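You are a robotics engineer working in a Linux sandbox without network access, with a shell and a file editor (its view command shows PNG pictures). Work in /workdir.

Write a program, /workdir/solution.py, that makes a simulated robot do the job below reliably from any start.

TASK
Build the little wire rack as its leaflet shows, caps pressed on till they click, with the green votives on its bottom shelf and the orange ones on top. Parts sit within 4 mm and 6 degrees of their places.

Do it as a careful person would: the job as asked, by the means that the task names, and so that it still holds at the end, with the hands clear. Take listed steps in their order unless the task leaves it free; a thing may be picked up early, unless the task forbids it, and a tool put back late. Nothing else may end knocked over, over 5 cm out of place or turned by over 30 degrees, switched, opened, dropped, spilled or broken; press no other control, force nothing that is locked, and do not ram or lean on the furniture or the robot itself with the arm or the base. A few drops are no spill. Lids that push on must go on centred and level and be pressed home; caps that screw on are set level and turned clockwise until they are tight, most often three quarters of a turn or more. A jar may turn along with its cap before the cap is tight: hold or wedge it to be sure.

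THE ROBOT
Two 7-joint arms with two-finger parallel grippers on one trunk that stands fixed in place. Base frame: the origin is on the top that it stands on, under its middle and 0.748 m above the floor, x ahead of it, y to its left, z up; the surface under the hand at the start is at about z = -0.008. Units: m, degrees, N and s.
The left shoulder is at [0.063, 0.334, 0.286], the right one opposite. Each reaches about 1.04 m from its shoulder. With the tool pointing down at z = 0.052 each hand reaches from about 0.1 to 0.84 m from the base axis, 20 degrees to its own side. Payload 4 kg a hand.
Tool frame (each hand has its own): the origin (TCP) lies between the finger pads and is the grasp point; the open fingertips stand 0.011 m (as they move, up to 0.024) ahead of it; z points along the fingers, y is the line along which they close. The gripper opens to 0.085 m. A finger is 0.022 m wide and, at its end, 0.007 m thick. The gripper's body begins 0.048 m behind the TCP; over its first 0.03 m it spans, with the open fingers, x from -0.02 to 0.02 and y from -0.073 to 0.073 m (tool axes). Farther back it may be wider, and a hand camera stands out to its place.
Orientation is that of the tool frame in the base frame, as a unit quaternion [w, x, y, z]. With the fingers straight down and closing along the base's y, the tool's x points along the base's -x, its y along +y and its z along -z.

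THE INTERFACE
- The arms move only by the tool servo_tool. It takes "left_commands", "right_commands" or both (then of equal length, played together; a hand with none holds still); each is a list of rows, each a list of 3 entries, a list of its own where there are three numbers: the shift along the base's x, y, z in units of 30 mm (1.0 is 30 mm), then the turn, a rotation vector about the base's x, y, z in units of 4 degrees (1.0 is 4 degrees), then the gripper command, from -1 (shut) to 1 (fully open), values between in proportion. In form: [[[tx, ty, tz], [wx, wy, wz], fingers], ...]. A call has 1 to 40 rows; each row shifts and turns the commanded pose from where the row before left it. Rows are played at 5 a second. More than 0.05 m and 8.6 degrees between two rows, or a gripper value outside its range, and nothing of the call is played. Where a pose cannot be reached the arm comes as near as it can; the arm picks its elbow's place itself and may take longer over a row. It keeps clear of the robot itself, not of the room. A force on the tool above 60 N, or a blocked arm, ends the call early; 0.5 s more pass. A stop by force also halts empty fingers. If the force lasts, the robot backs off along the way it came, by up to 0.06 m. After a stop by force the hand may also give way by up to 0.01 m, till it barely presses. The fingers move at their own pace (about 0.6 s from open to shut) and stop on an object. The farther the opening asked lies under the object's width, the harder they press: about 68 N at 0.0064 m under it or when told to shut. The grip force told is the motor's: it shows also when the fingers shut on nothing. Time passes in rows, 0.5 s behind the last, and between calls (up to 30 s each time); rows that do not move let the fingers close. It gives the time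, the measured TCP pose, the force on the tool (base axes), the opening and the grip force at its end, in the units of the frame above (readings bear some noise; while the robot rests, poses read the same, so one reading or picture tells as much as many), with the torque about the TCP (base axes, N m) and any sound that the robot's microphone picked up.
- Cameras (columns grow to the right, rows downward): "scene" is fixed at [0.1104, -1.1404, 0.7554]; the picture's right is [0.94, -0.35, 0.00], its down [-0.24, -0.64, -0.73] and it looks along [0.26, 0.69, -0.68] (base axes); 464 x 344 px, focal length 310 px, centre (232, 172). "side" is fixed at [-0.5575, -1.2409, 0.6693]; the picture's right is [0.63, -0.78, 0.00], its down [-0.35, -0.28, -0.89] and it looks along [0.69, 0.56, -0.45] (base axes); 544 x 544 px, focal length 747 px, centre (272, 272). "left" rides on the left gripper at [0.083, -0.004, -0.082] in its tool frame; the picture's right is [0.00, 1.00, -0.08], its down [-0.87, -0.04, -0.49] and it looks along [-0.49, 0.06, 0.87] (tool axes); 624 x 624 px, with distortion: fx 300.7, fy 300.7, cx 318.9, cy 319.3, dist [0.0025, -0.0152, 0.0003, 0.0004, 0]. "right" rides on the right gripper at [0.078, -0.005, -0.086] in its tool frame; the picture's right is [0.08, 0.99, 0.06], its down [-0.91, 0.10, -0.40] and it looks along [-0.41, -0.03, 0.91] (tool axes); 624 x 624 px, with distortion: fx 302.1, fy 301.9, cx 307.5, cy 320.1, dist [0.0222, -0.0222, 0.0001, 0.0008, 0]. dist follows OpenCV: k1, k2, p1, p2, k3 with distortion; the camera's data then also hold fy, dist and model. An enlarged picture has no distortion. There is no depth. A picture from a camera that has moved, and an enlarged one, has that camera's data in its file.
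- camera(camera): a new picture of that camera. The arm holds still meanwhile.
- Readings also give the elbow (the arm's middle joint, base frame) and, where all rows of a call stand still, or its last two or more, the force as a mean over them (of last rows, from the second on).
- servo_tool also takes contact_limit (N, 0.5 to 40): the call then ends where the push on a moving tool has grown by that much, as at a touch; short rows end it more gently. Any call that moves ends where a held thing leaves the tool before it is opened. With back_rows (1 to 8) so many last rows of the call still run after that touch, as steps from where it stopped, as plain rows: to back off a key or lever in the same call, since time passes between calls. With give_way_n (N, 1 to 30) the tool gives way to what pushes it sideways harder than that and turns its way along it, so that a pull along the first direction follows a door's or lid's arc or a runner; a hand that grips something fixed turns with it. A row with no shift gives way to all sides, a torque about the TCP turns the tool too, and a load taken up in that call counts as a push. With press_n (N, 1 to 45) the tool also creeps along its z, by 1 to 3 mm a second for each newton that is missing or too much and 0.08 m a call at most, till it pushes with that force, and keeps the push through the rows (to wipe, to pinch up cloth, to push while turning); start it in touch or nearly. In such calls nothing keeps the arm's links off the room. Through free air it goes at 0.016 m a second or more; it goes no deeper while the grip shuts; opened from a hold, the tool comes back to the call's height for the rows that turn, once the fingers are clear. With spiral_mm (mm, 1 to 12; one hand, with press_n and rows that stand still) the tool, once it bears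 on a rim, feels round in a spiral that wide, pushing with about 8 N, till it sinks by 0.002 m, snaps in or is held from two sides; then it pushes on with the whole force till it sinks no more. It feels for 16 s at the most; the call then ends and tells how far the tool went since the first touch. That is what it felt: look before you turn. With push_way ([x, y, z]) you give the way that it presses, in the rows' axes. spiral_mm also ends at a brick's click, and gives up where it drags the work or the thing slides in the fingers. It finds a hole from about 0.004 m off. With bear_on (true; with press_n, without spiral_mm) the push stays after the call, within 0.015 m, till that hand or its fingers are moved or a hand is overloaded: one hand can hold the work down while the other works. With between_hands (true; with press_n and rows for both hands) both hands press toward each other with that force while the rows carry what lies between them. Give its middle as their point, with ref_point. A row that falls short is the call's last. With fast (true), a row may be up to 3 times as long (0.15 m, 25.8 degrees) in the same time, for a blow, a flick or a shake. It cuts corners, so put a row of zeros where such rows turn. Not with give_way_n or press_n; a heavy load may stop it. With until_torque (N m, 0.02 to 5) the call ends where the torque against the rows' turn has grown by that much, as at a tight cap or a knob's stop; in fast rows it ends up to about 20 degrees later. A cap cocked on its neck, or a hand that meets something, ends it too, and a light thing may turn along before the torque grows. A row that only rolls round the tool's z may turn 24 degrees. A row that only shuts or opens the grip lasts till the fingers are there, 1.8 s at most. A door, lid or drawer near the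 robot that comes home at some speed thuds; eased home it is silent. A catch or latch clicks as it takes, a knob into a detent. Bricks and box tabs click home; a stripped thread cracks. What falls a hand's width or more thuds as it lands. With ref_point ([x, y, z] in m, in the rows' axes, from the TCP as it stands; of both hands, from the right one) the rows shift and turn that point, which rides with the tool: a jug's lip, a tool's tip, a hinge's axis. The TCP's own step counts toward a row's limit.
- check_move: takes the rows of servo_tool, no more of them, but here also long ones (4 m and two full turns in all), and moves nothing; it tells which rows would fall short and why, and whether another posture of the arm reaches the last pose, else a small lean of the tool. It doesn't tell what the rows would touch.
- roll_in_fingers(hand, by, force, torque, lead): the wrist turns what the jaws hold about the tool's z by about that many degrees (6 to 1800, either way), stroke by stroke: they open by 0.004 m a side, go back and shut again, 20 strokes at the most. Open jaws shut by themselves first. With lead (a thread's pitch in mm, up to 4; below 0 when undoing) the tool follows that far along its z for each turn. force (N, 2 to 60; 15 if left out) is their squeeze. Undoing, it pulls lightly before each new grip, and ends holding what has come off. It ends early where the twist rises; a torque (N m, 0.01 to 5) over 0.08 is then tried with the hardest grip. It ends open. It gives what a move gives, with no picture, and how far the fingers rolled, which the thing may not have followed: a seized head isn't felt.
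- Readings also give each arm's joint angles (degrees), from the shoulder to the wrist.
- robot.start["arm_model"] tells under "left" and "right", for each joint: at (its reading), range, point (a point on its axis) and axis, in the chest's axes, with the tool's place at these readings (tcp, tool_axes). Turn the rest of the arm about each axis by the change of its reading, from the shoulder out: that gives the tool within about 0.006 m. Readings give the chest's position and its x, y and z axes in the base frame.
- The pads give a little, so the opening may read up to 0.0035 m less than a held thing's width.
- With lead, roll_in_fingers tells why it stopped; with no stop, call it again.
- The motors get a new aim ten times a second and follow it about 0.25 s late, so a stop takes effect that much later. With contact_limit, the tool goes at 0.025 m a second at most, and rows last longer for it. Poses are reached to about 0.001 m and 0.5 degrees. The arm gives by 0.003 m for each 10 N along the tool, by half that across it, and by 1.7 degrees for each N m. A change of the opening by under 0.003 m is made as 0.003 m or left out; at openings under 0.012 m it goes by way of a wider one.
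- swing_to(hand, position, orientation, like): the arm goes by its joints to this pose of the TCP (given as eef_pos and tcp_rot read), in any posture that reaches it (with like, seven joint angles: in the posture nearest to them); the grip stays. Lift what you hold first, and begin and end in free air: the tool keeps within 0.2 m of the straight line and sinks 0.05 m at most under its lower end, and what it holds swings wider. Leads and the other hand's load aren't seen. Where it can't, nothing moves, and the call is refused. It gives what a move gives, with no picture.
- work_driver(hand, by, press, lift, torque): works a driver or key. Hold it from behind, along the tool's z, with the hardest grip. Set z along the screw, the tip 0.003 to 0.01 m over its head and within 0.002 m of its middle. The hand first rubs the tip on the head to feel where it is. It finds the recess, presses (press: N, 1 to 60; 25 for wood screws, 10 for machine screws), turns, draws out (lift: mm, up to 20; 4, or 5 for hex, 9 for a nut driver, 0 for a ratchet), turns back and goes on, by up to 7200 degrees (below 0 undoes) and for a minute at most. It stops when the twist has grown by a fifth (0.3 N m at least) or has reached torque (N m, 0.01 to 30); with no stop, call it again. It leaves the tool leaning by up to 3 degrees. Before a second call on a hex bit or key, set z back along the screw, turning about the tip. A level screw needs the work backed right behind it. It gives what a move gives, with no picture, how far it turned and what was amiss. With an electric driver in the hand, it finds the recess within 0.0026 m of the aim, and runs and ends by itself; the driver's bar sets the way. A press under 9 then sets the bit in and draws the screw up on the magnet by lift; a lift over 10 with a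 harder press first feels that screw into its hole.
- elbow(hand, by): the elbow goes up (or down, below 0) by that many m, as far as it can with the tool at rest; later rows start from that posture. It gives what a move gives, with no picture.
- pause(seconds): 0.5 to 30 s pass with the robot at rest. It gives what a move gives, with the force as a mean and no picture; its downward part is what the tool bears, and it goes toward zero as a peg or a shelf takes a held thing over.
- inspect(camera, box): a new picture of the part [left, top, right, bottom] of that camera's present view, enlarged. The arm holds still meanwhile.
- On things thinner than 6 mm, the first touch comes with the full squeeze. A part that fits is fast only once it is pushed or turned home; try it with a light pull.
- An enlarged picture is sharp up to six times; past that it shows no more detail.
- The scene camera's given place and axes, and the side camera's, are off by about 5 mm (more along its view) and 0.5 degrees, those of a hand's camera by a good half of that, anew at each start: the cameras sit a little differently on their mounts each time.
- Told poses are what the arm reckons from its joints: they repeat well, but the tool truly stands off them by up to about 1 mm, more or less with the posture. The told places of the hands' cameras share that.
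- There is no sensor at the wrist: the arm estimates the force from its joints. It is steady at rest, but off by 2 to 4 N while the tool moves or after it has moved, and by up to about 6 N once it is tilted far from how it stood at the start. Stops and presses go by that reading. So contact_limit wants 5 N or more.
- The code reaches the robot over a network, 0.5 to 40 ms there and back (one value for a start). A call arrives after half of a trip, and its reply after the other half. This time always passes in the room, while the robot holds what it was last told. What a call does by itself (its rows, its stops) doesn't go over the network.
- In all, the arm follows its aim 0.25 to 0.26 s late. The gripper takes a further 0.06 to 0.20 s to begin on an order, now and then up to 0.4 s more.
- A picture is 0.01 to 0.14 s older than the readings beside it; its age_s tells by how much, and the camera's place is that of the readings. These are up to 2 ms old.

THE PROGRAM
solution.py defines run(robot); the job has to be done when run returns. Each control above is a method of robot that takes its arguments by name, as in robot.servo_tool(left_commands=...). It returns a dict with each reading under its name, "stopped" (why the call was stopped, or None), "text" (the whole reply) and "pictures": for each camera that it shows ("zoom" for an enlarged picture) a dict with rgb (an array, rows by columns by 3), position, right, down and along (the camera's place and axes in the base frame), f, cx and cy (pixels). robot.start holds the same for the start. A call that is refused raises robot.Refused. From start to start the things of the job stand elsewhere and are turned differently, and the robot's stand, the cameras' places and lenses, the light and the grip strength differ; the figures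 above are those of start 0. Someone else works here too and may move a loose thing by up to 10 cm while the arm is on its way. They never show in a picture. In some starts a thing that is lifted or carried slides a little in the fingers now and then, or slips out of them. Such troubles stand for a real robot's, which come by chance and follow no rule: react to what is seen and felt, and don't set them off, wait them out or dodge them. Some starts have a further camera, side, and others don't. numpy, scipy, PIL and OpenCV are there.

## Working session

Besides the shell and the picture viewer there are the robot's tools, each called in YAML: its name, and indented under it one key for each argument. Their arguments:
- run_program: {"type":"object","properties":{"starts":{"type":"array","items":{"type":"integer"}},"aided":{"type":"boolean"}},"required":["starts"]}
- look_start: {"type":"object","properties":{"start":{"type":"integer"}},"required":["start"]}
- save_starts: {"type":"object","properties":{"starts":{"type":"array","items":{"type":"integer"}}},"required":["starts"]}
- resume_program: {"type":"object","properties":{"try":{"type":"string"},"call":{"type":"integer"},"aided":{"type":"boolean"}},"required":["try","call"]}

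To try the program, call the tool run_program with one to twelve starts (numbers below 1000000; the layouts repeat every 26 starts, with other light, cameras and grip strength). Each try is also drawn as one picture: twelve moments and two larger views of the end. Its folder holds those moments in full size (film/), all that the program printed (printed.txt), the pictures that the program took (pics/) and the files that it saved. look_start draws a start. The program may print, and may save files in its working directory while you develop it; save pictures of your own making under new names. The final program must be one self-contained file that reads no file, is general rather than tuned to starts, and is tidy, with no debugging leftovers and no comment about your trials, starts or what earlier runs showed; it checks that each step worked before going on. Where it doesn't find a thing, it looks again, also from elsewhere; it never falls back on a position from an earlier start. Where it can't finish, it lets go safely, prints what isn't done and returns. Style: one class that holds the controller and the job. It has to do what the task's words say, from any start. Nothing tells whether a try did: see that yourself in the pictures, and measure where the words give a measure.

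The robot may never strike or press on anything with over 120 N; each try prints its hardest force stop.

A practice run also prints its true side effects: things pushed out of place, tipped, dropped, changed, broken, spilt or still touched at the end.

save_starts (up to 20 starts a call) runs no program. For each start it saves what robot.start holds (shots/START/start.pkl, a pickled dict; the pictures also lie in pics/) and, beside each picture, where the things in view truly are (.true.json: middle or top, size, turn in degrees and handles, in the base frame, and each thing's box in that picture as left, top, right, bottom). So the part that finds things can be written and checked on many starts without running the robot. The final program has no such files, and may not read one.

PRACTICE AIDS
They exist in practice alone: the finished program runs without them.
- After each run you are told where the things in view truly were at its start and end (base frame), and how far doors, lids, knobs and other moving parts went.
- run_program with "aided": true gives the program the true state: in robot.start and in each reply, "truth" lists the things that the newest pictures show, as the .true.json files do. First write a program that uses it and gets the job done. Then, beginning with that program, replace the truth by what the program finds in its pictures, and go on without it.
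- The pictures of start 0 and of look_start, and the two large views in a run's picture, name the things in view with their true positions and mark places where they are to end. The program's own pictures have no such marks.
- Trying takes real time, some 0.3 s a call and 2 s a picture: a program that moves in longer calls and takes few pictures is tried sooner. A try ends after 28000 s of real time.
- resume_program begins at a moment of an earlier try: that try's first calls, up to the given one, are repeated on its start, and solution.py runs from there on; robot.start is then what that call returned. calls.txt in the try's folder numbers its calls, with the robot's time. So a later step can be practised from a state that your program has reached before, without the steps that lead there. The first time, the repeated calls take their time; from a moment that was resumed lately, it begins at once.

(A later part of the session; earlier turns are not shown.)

run_program:
  starts: [124,125,126,127,128,129,130,131,132,133,134,135]

```text
start 124: the program ran to its end; ended at 1029 s after 726 calls; force stops 0; side effects: none; picture: runs/036_start124/film.png
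truly, at the start (base frame, m): footed wire shelf middle [0.282, -0.087, 0.014], turned -92.0 degrees; long post middle [0.385, -0.247, 0.067], turned -154.0 degrees; long post middle [0.436, -0.031, 0.067], turned 151.0 degrees; long post middle [0.416, -0.012, 0.067], turned -178.0 degrees; long post middle [0.423, -0.276, 0.067], turned -54.0 degrees; small wire shelf middle [0.335, 0.198, 0.004], turned -126.0 degrees; short post middle [0.454, -0.052, 0.054], turned -56.0 degrees; short post middle [0.478, 0.007, 0.054], turned -94.0 degrees; short post middle [0.42, -0.22, 0.054], turned 17.0 degrees; short post middle [0.446, -0.255, 0.054], turned -52.0 degrees; small wire shelf middle [0.23, -0.365, 0.004], turned 93.0 degrees; guard rail middle [0.514, -0.381, 0.022], turned 105.0 degrees; guard rail middle [0.478, -0.39, 0.022], turned 105.0 degrees; green votive middle [0.56, 0.151, 0.021], turned -108.0 degrees; green votive middle [0.536, 0.243, 0.021], turned -124.0 degrees; orange votive middle [0.469, 0.108, 0.021], turned -84.0 degrees
truly, at the end (base frame, m): footed wire shelf middle [0.281, -0.086, 0.014], turned -93.0 degrees; long post middle [0.329, -0.186, 0.073], turned -157.0 degrees; long post middle [0.234, 0.015, 0.073], turned 132.0 degrees; long post middle [0.338, 0.01, 0.073], turned 178.0 degrees; long post middle [0.225, -0.181, 0.073], turned -71.0 degrees; small wire shelf middle [0.282, -0.086, 0.182], turned 87.0 degrees; short post middle [0.33, -0.186, 0.159], turned -74.0 degrees; short post middle [0.338, 0.01, 0.159], turned -112.0 degrees; short post middle [0.234, 0.015, 0.159], turned 14.0 degrees; short post middle [0.225, -0.181, 0.159], turned -69.0 degrees; small wire shelf middle [0.282, -0.086, 0.109], turned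 87.0 degrees; guard rail middle [0.224, -0.084, 0.199], turned -93.0 degrees; guard rail middle [0.341, -0.089, 0.199], turned -93.0 degrees; green votive middle [0.283, -0.051, 0.039], turned 175.0 degrees; green votive middle [0.28, -0.12, 0.039], turned -171.0 degrees; orange votive middle [0.281, -0.119, 0.211], turned -87.0 degrees
The rack is built and stocked.

start 125: the program ran to its end; ended at 1014 s after 711 calls; force stops 0; side effects: none; picture: runs/036_start125/film.png
truly, at the start (base frame, m): footed wire shelf middle [0.31, -0.284, 0.018], turned -77.0 degrees; long post middle [0.48, -0.196, 0.077], turned -8.0 degrees; long post middle [0.509, -0.443, 0.077], turned -151.0 degrees; long post middle [0.439, -0.39, 0.077], turned -36.0 degrees; long post middle [0.476, -0.426, 0.077], turned -9.0 degrees; small wire shelf middle [0.172, -0.015, 0.007], turned -83.0 degrees; short post middle [0.516, -0.183, 0.062], turned -117.0 degrees; short post middle [0.533, -0.149, 0.062], turned 119.0 degrees; short post middle [0.467, -0.146, 0.062], turned -113.0 degrees; short post middle [0.481, -0.377, 0.062], turned -118.0 degrees; small wire shelf middle [0.278, -0.578, 0.007], turned -127.0 degrees; guard rail middle [0.583, -0.612, 0.027], turned 80.0 degrees; guard rail middle [0.543, -0.605, 0.027], turned 80.0 degrees; green votive middle [0.583, -0.009, 0.026], turned 123.0 degrees; green votive middle [0.446, 0.027, 0.026], turned 35.0 degrees; orange votive middle [0.338, 0.045, 0.026], turned 142.0 degrees
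truly, at the end (base frame, m): footed wire shelf middle [0.312, -0.284, 0.018], turned -77.0 degrees; long post middle [0.345, -0.166, 0.083], turned 6.0 degrees; long post middle [0.232, -0.192, 0.083], turned -93.0 degrees; long post middle [0.393, -0.378, 0.083], turned -38.0 degrees; long post middle [0.28, -0.403, 0.083], turned -11.0 degrees; small wire shelf middle [0.312, -0.285, 0.123], turned -77.0 degrees; short post middle [0.345, -0.166, 0.178], turned -104.0 degrees; short post middle [0.28, -0.404, 0.178], turned 87.0 degrees; short post middle [0.393, -0.378, 0.178], turned -145.0 degrees; short post middle [0.232, -0.192, 0.178], turned -75.0 degrees; small wire shelf middle [0.313, -0.285, 0.203], turned -77.0 degrees; guard rail middle [0.376, -0.27, 0.222], turned 103.0 degrees; guard rail middle [0.25, -0.299, 0.222], turned 103.0 degrees; green votive middle [0.303, -0.251, 0.046], turned 136.0 degrees; green votive middle [0.321, -0.321, 0.046], turned -12.0 degrees; orange votive middle [0.322, -0.321, 0.236], turned 95.0 degrees
The rack is built and stocked.

start 126: the program ran to its end; ended at 639 s after 654 calls; force stops 0; side effects: none; picture: runs/036_start126/film.png
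truly, at the start (base frame, m): footed wire shelf middle [0.292, -0.305, 0.01], turned -93.0 degrees; long post middle [0.368, -0.567, 0.066], turned 115.0 degrees; long post middle [0.371, -0.531, 0.066], turned 175.0 degrees; long post middle [0.434, -0.294, 0.066], turned -9.0 degrees; long post middle [0.337, -0.551, 0.066], turned -66.0 degrees; small wire shelf middle [0.231, -0.055, -0.001], turned 172.0 degrees; short post middle [0.481, -0.3, 0.052], turned 17.0 degrees; short post middle [0.489, -0.257, 0.052], turned -10.0 degrees; short post middle [0.437, -0.26, 0.052], turned 30.0 degrees; short post middle [0.351, -0.508, 0.052], turned -165.0 degrees; small wire shelf middle [0.039, -0.544, -0.001], turned 97.0 degrees; guard rail middle [0.429, -0.681, 0.018], turned 99.0 degrees; guard rail middle [0.39, -0.687, 0.018], turned 99.0 degrees; green votive middle [0.432, -0.395, 0.017], turned -121.0 degrees; green votive middle [0.403, -0.196, 0.017], turned -169.0 degrees; orange votive middle [0.484, -0.176, 0.017], turned -137.0 degrees
truly, at the end (base frame, m): footed wire shelf middle [0.289, -0.309, 0.01], turned -92.0 degrees; long post middle [0.238, -0.201, 0.072], turned -166.0 degrees; long post middle [0.23, -0.41, 0.072], turned -171.0 degrees; long post middle [0.341, -0.414, 0.072], turned -27.0 degrees; long post middle [0.349, -0.207, 0.072], turned -4.0 degrees; small wire shelf middle [0.231, -0.055, -0.001], turned 172.0 degrees; short post middle [0.481, -0.3, 0.052], turned 17.0 degrees; short post middle [0.489, -0.257, 0.052], turned -10.0 degrees; short post middle [0.437, -0.26, 0.052], turned 30.0 degrees; short post middle [0.351, -0.508, 0.052], turned -166.0 degrees; small wire shelf middle [0.288, -0.306, 0.125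], turned -93.0 degrees; guard rail middle [0.429, -0.681, 0.018], turned 99.0 degrees; guard rail middle [0.39, -0.687, 0.018], turned 99.0 degrees; green votive middle [0.289, -0.344, 0.037], turned -78.0 degrees; green votive middle [0.292, -0.273, 0.037], turned -141.0 degrees; orange votive middle [0.484, -0.176, 0.017], turned -137.0 degrees
Setback: a shelf is off its place; looking again.
Stopped: the rack is not to be found.
Not done: 1 x shelf not fitted, 4 x short post not fitted, 1 x shelf not fitted, 4 x cap not fitted, 2 x rail not fitted, 2 x orange votive not fitted.

start 127: the program ran to its end; ended at 1046 s after 729 calls; force stops 0; side effects: none; picture: runs/036_start127/film.png
truly, at the start (base frame, m): footed wire shelf middle [0.229, -0.403, 0.015], turned 98.0 degrees; long post middle [0.53, -0.56, 0.072], turned -165.0 degrees; long post middle [0.473, -0.528, 0.072], turned -157.0 degrees; long post middle [0.411, -0.211, 0.072], turned -37.0 degrees; long post middle [0.442, -0.227, 0.072], turned -33.0 degrees; small wire shelf middle [0.199, -0.149, 0.005], turned -79.0 degrees; short post middle [0.395, -0.236, 0.058], turned -149.0 degrees; short post middle [0.517, -0.507, 0.058], turned 74.0 degrees; short post middle [0.365, -0.219, 0.058], turned 114.0 degrees; short post middle [0.5, -0.537, 0.058], turned 13.0 degrees; small wire shelf middle [0.273, -0.712, 0.005], turned -89.0 degrees; guard rail middle [0.523, -0.679, 0.024], turned 96.0 degrees; guard rail middle [0.483, -0.683, 0.024], turned 96.0 degrees; green votive middle [0.395, -0.329, 0.023], turned -57.0 degrees; green votive middle [0.486, -0.094, 0.023], turned -90.0 degrees; orange votive middle [0.517, -0.446, 0.023], turned -80.0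 degrees
truly, at the end (base frame, m): footed wire shelf middle [0.229, -0.403, 0.015], turned 98.0 degrees; long post middle [0.299, -0.499, 0.078], turned -172.0 degrees; long post middle [0.188, -0.514, 0.078], turned 166.0 degrees; long post middle [0.159, -0.306, 0.078], turned -58.0 degrees; long post middle [0.27, -0.291, 0.078], turned -40.0 degrees; small wire shelf middle [0.23, -0.403, 0.195], turned 98.0 degrees; short post middle [0.299, -0.499, 0.17], turned 157.0 degrees; short post middle [0.27, -0.291, 0.17], turned 97.0 degrees; short post middle [0.189, -0.514, 0.17], turned 32.0 degrees; short post middle [0.159, -0.307, 0.17], turned 51.0 degrees; small wire shelf middle [0.23, -0.403, 0.117], turned -82.0 degrees; guard rail middle [0.29, -0.393, 0.213], turned 98.0 degrees; guard rail middle [0.168, -0.411, 0.213], turned 99.0 degrees; green votive middle [0.223, -0.367, 0.043], turned -79.0 degrees; green votive middle [0.235, -0.439, 0.043], turned -142.0 degrees; orange votive middle [0.225, -0.367, 0.227], turned -72.0 degrees
The rack is built and stocked.

start 128: the program ran to its end; ended at 1019 s after 667 calls; force stops 0; side effects: none; picture: runs/036_start128/film.png
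truly, at the start (base frame, m): footed wire shelf middle [0.172, 0.049, 0.012], turned 80.0 degrees; long post middle [0.478, 0.109, 0.066], turned -2.0 degrees; long post middle [0.491, -0.061, 0.066], turned 141.0 degrees; long post middle [0.448, -0.048, 0.066], turned 178.0 degrees; long post middle [0.42, 0.127, 0.066], turned 96.0 degrees; small wire shelf middle [0.205, 0.339, 0.002], turned -81.0 degrees; short post middle [0.429, 0.082, 0.053], turned -99.0 degrees; short post middle [0.415, -0.087, 0.053], turned 154.0 degrees; short post middle [0.449, -0.086, 0.053], turned -180.0 degrees; short post middle [0.453, 0.138, 0.053], turned -10.0 degrees; small wire shelf middle [0.302, -0.227, 0.002], turned -80.0 degrees; guard rail middle [0.476, -0.259, 0.02], turned 80.0 degrees; guard rail middle [0.439, -0.253, 0.02], turned 80.0 degrees; green votive middle [0.481, 0.009, 0.019], turned 152.0 degrees; green votive middle [0.538, 0.37, 0.019], turned 82.0 degrees; orange votive middle [0.376, 0.093, 0.019], turned 164.0 degrees
truly, at the end (base frame, m): footed wire shelf middle [0.172, 0.048, 0.012], turned 80.0 degrees; long post middle [0.137, 0.157, 0.072], turned 32.0 degrees; long post middle [0.242, 0.137, 0.072], turned 169.0 degrees; long post middle [0.101, -0.041, 0.072], turned -177.0 degrees; long post middle [0.206, -0.06, 0.072], turned 100.0 degrees; small wire shelf middle [0.172, 0.048, 0.183], turned -101.0 degrees; short post middle [0.242, 0.137, 0.16], turned -80.0 degrees; short post middle [0.101, -0.041, 0.16], turned -171.0 degrees; short post middle [0.206, -0.06, 0.16], turned -145.0 degrees; short post middle [0.137, 0.157, 0.16], turned 25.0 degrees; small wire shelf middle [0.172, 0.049, 0.109], turned -100.0 degrees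; guard rail middle [0.113, 0.059, 0.201], turned 79.0 degrees; guard rail middle [0.231, 0.037, 0.201], turned 79.0 degrees; green votive middle [0.166, 0.015, 0.038], turned -158.0 degrees; green votive middle [0.178, 0.081, 0.038], turned 12.0 degrees; orange votive middle [0.165, 0.014, 0.214], turned 124.0 degrees
The rack is built and stocked.

start 129: the program ran to its end; ended at 2730 s after 3516 calls; force stops 0; side effects: none; picture: runs/036_start129/film.png
truly, at the start (base frame, m): footed wire shelf middle [0.242, -0.48, 0.01], turned -168.0 degrees; long post middle [0.528, -0.535, 0.068], turned 88.0 degrees; long post middle [0.488, -0.532, 0.068], turned -91.0 degrees; long post middle [0.425, -0.344, 0.068], turned -179.0 degrees; long post middle [0.446, -0.324, 0.068], turned 138.0 degrees; small wire shelf middle [0.23, -0.127, 0.0], turned -69.0 degrees; short post middle [0.525, -0.494, 0.054], turned -82.0 degrees; short post middle [0.437, -0.293, 0.054], turned -56.0 degrees; short post middle [0.401, -0.306, 0.054], turned -106.0 degrees; short post middle [0.476, -0.506, 0.054], turned -101.0 degrees; small wire shelf middle [0.327, -0.679, 0.0], turned 2.0 degrees; guard rail middle [0.555, -0.659, 0.019], turned 93.0 degrees; guard rail middle [0.515, -0.66, 0.019], turned 93.0 degrees; green votive middle [0.279, -0.325, 0.018], turned -67.0 degrees; green votive middle [0.48, -0.171, 0.018], turned 105.0 degrees; orange votive middle [0.518, -0.038, 0.018], turned 137.0 degrees
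truly, at the end (base frame, m): footed wire shelf middle [0.244, -0.491, 0.01], turned -174.0 degrees; long post middle [0.344, -0.424, 0.074], turned 96.0 degrees; long post middle [0.133, -0.445, 0.074], turned -114.0 degrees; long post middle [0.144, -0.558, 0.074], turned 95.0 degrees; long post middle [0.355, -0.537, 0.074], turned 96.0 degrees; small wire shelf middle [0.249, -0.414, 0.037], turned -172.0 degrees; short post middle [0.493, -0.214, 0.039], turned 180.0 degrees; short post middle [0.437, -0.293, 0.054], turned -56.0 degrees; short post middle [0.401, -0.306, 0.054], turned -106.0 degrees; short post middle [0.591, -0.541, 0.001], turned -174.0 degrees; small wire shelf middle [0.459, -0.545, 0.024], turned 76.0 degrees; guard rail middle [0.557, -0.659, 0.019], turned 92.0 degrees; guard rail middle [0.518, -0.661, 0.019], turned 92.0 degrees; green votive middle [0.2, -0.486, 0.038], turned -99.0 degrees; green votive middle [0.284, -0.482, 0.038], turned 16.0 degrees; orange votive middle [0.518, -0.038, 0.018], turned 137.0 degrees
Setback: a votive is not where it should be; looking again.
Setback: a shelf slipped out of the fingers; looking again.
Setback: a shelf is not where it should be; looking again.
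Setback: a shelf would not go into its place; looking again.
Setback: a shelf is not where it should be; looking again.
Setback: a shelf is not where it should be; looking again.
Setback: a shelf is not where it should be; looking again.
Setback: a shelf is not where it should be; looking again.
Stopped: no shelf is to be seen where a hand can take it.
Not done: 1 x shelf not fitted, 4 x short post not fitted, 1 x shelf not fitted, 4 x cap not fitted, 2 x rail not fitted, 2 x orange votive not fitted.

start 130: the program ran to its end; ended at 1124 s after 860 calls; force stops 0; side effects: none; picture: runs/036_start130/film.png
truly, at the start (base frame, m): footed wire shelf middle [0.325, -0.4, 0.01], turned -85.0 degrees; long post middle [0.447, -0.518, 0.069], turned 174.0 degrees; long post middle [0.493, -0.422, 0.069], turned -81.0 degrees; long post middle [0.454, -0.39, 0.069], turned 118.0 degrees; long post middle [0.516, -0.52, 0.069], turned -43.0 degrees; small wire shelf middle [0.275, -0.14, 0.0], turned -95.0 degrees; short post middle [0.492, -0.5, 0.055], turned 35.0 degrees; short post middle [0.495, -0.382, 0.055], turned 157.0 degrees; short post middle [0.462, -0.347, 0.055], turned 19.0 degrees; short post middle [0.458, -0.559, 0.055], turned -69.0 degrees; small wire shelf middle [0.121, -0.68, 0.0], turned -176.0 degrees; guard rail middle [0.542, -0.696, 0.019], turned 90.0 degrees; guard rail middle [0.501, -0.695, 0.019], turned 90.0 degrees; green votive middle [0.492, -0.092, 0.018], turned -81.0 degrees; green votive middle [0.481, -0.231, 0.018], turned -120.0 degrees; orange votive middle [0.401, -0.202, 0.018], turned -160.0 degrees
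truly, at the end (base frame, m): footed wire shelf middle [0.326, -0.399, 0.01], turned -85.0 degrees; long post middle [0.26, -0.296, 0.075], turned -151.0 degrees; long post middle [0.277, -0.511, 0.075], turned -107.0 degrees; long post middle [0.375, -0.287, 0.075], turned 137.0 degrees; long post middle [0.392, -0.502, 0.075], turned -54.0 degrees; small wire shelf middle [0.326, -0.399, 0.115], turned 95.0 degrees; short post middle [0.376, -0.287, 0.17], turned 69.0 degrees; short post middle [0.261, -0.296, 0.17], turned 176.0 degrees; short post middle [0.392, -0.502, 0.17], turned -8.0 degrees; short post middle [0.278, -0.511, 0.17], turned -80.0 degrees; small wire shelf middle [0.327, -0.399, 0.195], turned -85.0 degrees; guard rail middle [0.391, -0.394, 0.214], turned 95.0 degrees; guard rail middle [0.263, -0.405, 0.214], turned 95.0 degrees; green votive middle [0.325, -0.362, 0.039], turned -121.0 degrees; green votive middle [0.33, -0.437, 0.039], turned -160.0 degrees; orange votive middle [0.331, -0.436, 0.228], turned 127.0 degrees
Setback: a cap slipped out of the fingers; looking again.
The rack is built and stocked.

start 131: the program ran to its end; ended at 1145 s after 806 calls; force stops 0; side effects: none; picture: runs/036_start131/film.png
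truly, at the start (base frame, m): footed wire shelf middle [0.241, -0.279, 0.012], turned 89.0 degrees; long post middle [0.432, -0.382, 0.069], turned -128.0 degrees; long post middle [0.479, -0.256, 0.069], turned 105.0 degrees; long post middle [0.425, -0.349, 0.069], turned 130.0 degrees; long post middle [0.385, -0.323, 0.069], turned 78.0 degrees; small wire shelf middle [0.261, -0.048, 0.002], turned -3.0 degrees; short post middle [0.399, -0.375, 0.055], turned -159.0 degrees; short post middle [0.492, -0.284, 0.055], turned -135.0 degrees; short post middle [0.442, -0.22, 0.055], turned 123.0 degrees; short post middle [0.458, -0.284, 0.055], turned -138.0 degrees; small wire shelf middle [0.185, -0.548, 0.002], turned 73.0 degrees; guard rail middle [0.459, -0.537, 0.021], turned 78.0 degrees; guard rail middle [0.42, -0.529, 0.021], turned 78.0 degrees; green votive middle [0.471, -0.014, 0.02], turned -97.0 degrees; green votive middle [0.609, -0.058, 0.02], turned 69.0 degrees; orange votive middle [0.431, -0.065, 0.02], turned 166.0 degrees
truly, at the end (base frame, m): footed wire shelf middle [0.24, -0.278, 0.012], turned 89.0 degrees; long post middle [0.295, -0.384, 0.075], turned -129.0 degrees; long post middle [0.298, -0.174, 0.075], turned 119.0 degrees; long post middle [0.182, -0.382, 0.075], turned 85.0 degrees; long post middle [0.186, -0.172, 0.075], turned 61.0 degrees; small wire shelf middle [0.241, -0.278, 0.114], turned 89.0 degrees; short post middle [0.298, -0.174, 0.167], turned -115.0 degrees; short post middle [0.183, -0.382, 0.167], turned -165.0 degrees; short post middle [0.186, -0.172, 0.167], turned 107.0 degrees; short post middle [0.295, -0.384, 0.167], turned -155.0 degrees; small wire shelf middle [0.24, -0.278, 0.192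], turned -91.0 degrees; guard rail middle [0.178, -0.277, 0.21], turned 89.0 degrees; guard rail middle [0.303, -0.278, 0.21], turned 89.0 degrees; green votive middle [0.24, -0.243, 0.04], turned -128.0 degrees; green votive middle [0.239, -0.315, 0.04], turned 69.0 degrees; orange votive middle [0.24, -0.242, 0.224], turned 150.0 degrees
Setback: a votive is not where it should be; looking again.
The rack is built and stocked.

start 132: the program ran to its end; ended at 1084 s after 785 calls; force stops 0; side effects: none; picture: runs/036_start132/film.png
truly, at the start (base frame, m): footed wire shelf middle [0.26, -0.386, 0.008], turned -88.0 degrees; long post middle [0.379, -0.3, 0.064], turned 120.0 degrees; long post middle [0.407, -0.487, 0.064], turned 53.0 degrees; long post middle [0.423, -0.511, 0.064], turned -113.0 degrees; long post middle [0.36, -0.266, 0.064], turned -176.0 degrees; small wire shelf middle [0.224, -0.117, -0.003], turned -112.0 degrees; short post middle [0.43, -0.272, 0.05], turned -99.0 degrees; short post middle [0.388, -0.519, 0.05], turned 56.0 degrees; short post middle [0.398, -0.245, 0.05], turned -147.0 degrees; short post middle [0.371, -0.487, 0.05], turned 99.0 degrees; small wire shelf middle [0.246, -0.651, -0.003], turned -102.0 degrees; guard rail middle [0.468, -0.675, 0.016], turned 110.0 degrees; guard rail middle [0.431, -0.688, 0.016], turned 110.0 degrees; green votive middle [0.381, -0.36, 0.015], turned -43.0 degrees; green votive middle [0.475, -0.083, 0.015], turned -97.0 degrees; orange votive middle [0.45, -0.026, 0.015], turned -12.0 degrees
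truly, at the end (base frame, m): footed wire shelf middle [0.26, -0.387, 0.008], turned -88.0 degrees; long post middle [0.208, -0.492, 0.07], turned 62.0 degrees; long post middle [0.318, -0.489, 0.07], turned 39.0 degrees; long post middle [0.312, -0.281, 0.07], turned -82.0 degrees; long post middle [0.201, -0.285, 0.07], turned 171.0 degrees; small wire shelf middle [0.259, -0.387, 0.108], turned 92.0 degrees; short post middle [0.208, -0.492, 0.161], turned -158.0 degrees; short post middle [0.201, -0.285, 0.161], turned 103.0 degrees; short post middle [0.318, -0.489, 0.161], turned 170.0 degrees; short post middle [0.312, -0.281, 0.161], turned 130.0 degrees; small wire shelf middle [0.26, -0.387, 0.185], turned -88.0 degrees; guard rail middle [0.198, -0.389, 0.203], turned 92.0 degrees; guard rail middle [0.322, -0.385, 0.203], turned 92.0 degrees; green votive middle [0.261, -0.422, 0.035], turned -99.0 degrees; green votive middle [0.259, -0.35, 0.035], turned -110.0 degrees; orange votive middle [0.26, -0.351, 0.217], turned -55.0 degrees
Setback: a votive slipped out of the fingers; looking again.
The rack is built and stocked.

start 133: the program ran to its end; ended at 1007 s after 691 calls; force stops 0; side effects: none; picture: runs/036_start133/film.png
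truly, at the start (base frame, m): footed wire shelf middle [0.267, -0.254, 0.012], turned -91.0 degrees; long post middle [0.461, -0.379, 0.072], turned -14.0 degrees; long post middle [0.433, -0.2, 0.072], turned -106.0 degrees; long post middle [0.441, -0.159, 0.072], turned -111.0 degrees; long post middle [0.395, -0.212, 0.072], turned -26.0 degrees; small wire shelf middle [0.204, 0.008, 0.001], turned 89.0 degrees; short post middle [0.393, -0.371, 0.058], turned -142.0 degrees; short post middle [0.41, -0.337, 0.058], turned 65.0 degrees; short post middle [0.405, -0.177, 0.058], turned 130.0 degrees; short post middle [0.442, -0.346, 0.058], turned -54.0 degrees; small wire shelf middle [0.167, -0.525, 0.001], turned -5.0 degrees; guard rail middle [0.462, -0.567, 0.022], turned 97.0 degrees; guard rail middle [0.42, -0.572, 0.022], turned 97.0 degrees; green votive middle [0.541, 0.086, 0.02], turned 180.0 degrees; green votive middle [0.433, -0.277, 0.02], turned 119.0 degrees; orange votive middle [0.469, -0.041, 0.02], turned -89.0 degrees
truly, at the end (base frame, m): footed wire shelf middle [0.267, -0.254, 0.012], turned -90.0 degrees; long post middle [0.325, -0.365, 0.079], turned -15.0 degrees; long post middle [0.207, -0.364, 0.079], turned -136.0 degrees; long post middle [0.209, -0.143, 0.079], turned -125.0 degrees; long post middle [0.327, -0.143, 0.079], turned -12.0 degrees; small wire shelf middle [0.267, -0.253, 0.202], turned 89.0 degrees; short post middle [0.326, -0.143, 0.176], turned -96.0 degrees; short post middle [0.325, -0.364, 0.176], turned 59.0 degrees; short post middle [0.209, -0.142, 0.176], turned 160.0 degrees; short post middle [0.207, -0.363, 0.176], turned -70.0 degrees; small wire shelf middle [0.267, -0.254, 0.119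], turned 90.0 degrees; guard rail middle [0.2, -0.252, 0.221], turned -91.0 degrees; guard rail middle [0.333, -0.254, 0.221], turned 89.0 degrees; green votive middle [0.265, -0.216, 0.041], turned -162.0 degrees; green votive middle [0.266, -0.291, 0.041], turned 118.0 degrees; orange votive middle [0.267, -0.291, 0.235], turned -121.0 degrees
The rack is built and stocked.

start 134: the program ran to its end; ended at 1109 s after 979 calls; force stops 0; side effects: none; picture: runs/036_start134/film.png
truly, at the start (base frame, m): footed wire shelf middle [0.334, -0.411, 0.016], turned -93.0 degrees; long post middle [0.454, -0.318, 0.072], turned -4.0 degrees; long post middle [0.487, -0.31, 0.072], turned -166.0 degrees; long post middle [0.455, -0.489, 0.072], turned -25.0 degrees; long post middle [0.44, -0.525, 0.072], turned -81.0 degrees; small wire shelf middle [0.166, -0.126, 0.006], turned -73.0 degrees; short post middle [0.488, -0.356, 0.059], turned -72.0 degrees; short post middle [0.445, -0.368, 0.059], turned 15.0 degrees; short post middle [0.502, -0.552, 0.059], turned -8.0 degrees; short post middle [0.491, -0.512, 0.059], turned -8.0 degrees; small wire shelf middle [0.099, -0.594, 0.006], turned -173.0 degrees; guard rail middle [0.475, -0.708, 0.025], turned 108.0 degrees; guard rail middle [0.438, -0.72, 0.025], turned 108.0 degrees; green votive middle [0.368, -0.175, 0.024], turned -86.0 degrees; green votive middle [0.461, -0.142, 0.024], turned -114.0 degrees; orange votive middle [0.471, -0.207, 0.024], turned -140.0 degrees
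truly, at the end (base frame, m): footed wire shelf middle [0.334, -0.411, 0.016], turned -93.0 degrees; long post middle [0.394, -0.312, 0.078], turned -7.0 degrees; long post middle [0.383, -0.517, 0.078], turned 161.0 degrees; long post middle [0.284, -0.306, 0.078], turned 2.0 degrees; long post middle [0.273, -0.511, 0.078], turned -98.0 degrees; small wire shelf middle [0.334, -0.411, 0.192], turned 87.0 degrees; short post middle [0.284, -0.306, 0.168], turned -60.0 degrees; short post middle [0.274, -0.511, 0.168], turned -18.0 degrees; short post middle [0.383, -0.516, 0.168], turned -12.0 degrees; short post middle [0.393, -0.312, 0.168], turned 19.0 degrees; small wire shelf middle [0.334, -0.411, 0.116], turned -93.0 degrees; guard rail middle [0.393, -0.414, 0.21], turned 87.0 degrees; guard rail middle [0.274, -0.408, 0.21], turned 87.0 degrees; green votive middle [0.335, -0.375, 0.043], turned -134.0 degrees; green votive middle [0.331, -0.446, 0.043], turned -176.0 degrees; orange votive middle [0.471, -0.207, 0.024], turned -140.0 degrees
Setback: a shelf is not where it should be; looking again.
Setback: a rail is off its place; looking again.
Stopped: the rack is not to be found.
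Not done: 1 x rail not fitted, 2 x orange votive not fitted.

start 135: the program ran to its end; ended at 1048 s after 760 calls; force stops 0; side effects: none; picture: runs/036_start135/film.png
truly, at the start (base frame, m): footed wire shelf middle [0.252, -0.248, 0.014], turned 161.0 degrees; long post middle [0.532, -0.4, 0.068], turned 42.0 degrees; long post middle [0.48, -0.411, 0.068], turned -144.0 degrees; long post middle [0.498, -0.187, 0.068], turned -124.0 degrees; long post middle [0.488, -0.44, 0.068], turned 35.0 degrees; small wire shelf middle [0.23, -0.017, 0.004], turned 21.0 degrees; short post middle [0.492, -0.222, 0.055], turned -106.0 degrees; short post middle [0.521, -0.373, 0.055], turned 53.0 degrees; short post middle [0.446, -0.178, 0.055], turned -93.0 degrees; short post middle [0.46, -0.218, 0.055], turned -178.0 degrees; small wire shelf middle [0.19, -0.554, 0.004], turned 63.0 degrees; guard rail middle [0.528, -0.57, 0.022], turned 72.0 degrees; guard rail middle [0.492, -0.558, 0.022], turned 72.0 degrees; green votive middle [0.446, 0.043, 0.021], turned -117.0 degrees; green votive middle [0.571, 0.067, 0.021], turned 66.0 degrees; orange votive middle [0.524, -0.102, 0.021], turned -77.0 degrees
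truly, at the end (base frame, m): footed wire shelf middle [0.254, -0.248, 0.014], turned 161.0 degrees; long post middle [0.175, -0.165, 0.074], turned 113.0 degrees; long post middle [0.332, -0.331, 0.074], turned -134.0 degrees; long post middle [0.366, -0.229, 0.074], turned -143.0 degrees; long post middle [0.141, -0.267, 0.074], turned 151.0 degrees; small wire shelf middle [0.254, -0.248, 0.111], turned -19.0 degrees; short post middle [0.141, -0.267, 0.162], turned -154.0 degrees; short post middle [0.331, -0.331, 0.162], turned 65.0 degrees; short post middle [0.366, -0.23, 0.162], turned -96.0 degrees; short post middle [0.176, -0.165, 0.162], turned 164.0 degrees; small wire shelf middle [0.253, -0.248, 0.185], turned 161.0 degrees; guard rail middle [0.233, -0.305, 0.203], turned 161.0 degrees; guard rail middle [0.272, -0.191, 0.203], turned 161.0 degrees; green votive middle [0.287, -0.26, 0.04], turned -150.0 degrees; green votive middle [0.222, -0.238, 0.04], turned 31.0 degrees; orange votive middle [0.222, -0.237, 0.216], turned -96.0 degrees
Setback: a votive is not where it should be; looking again.
The rack is built and stocked.
```

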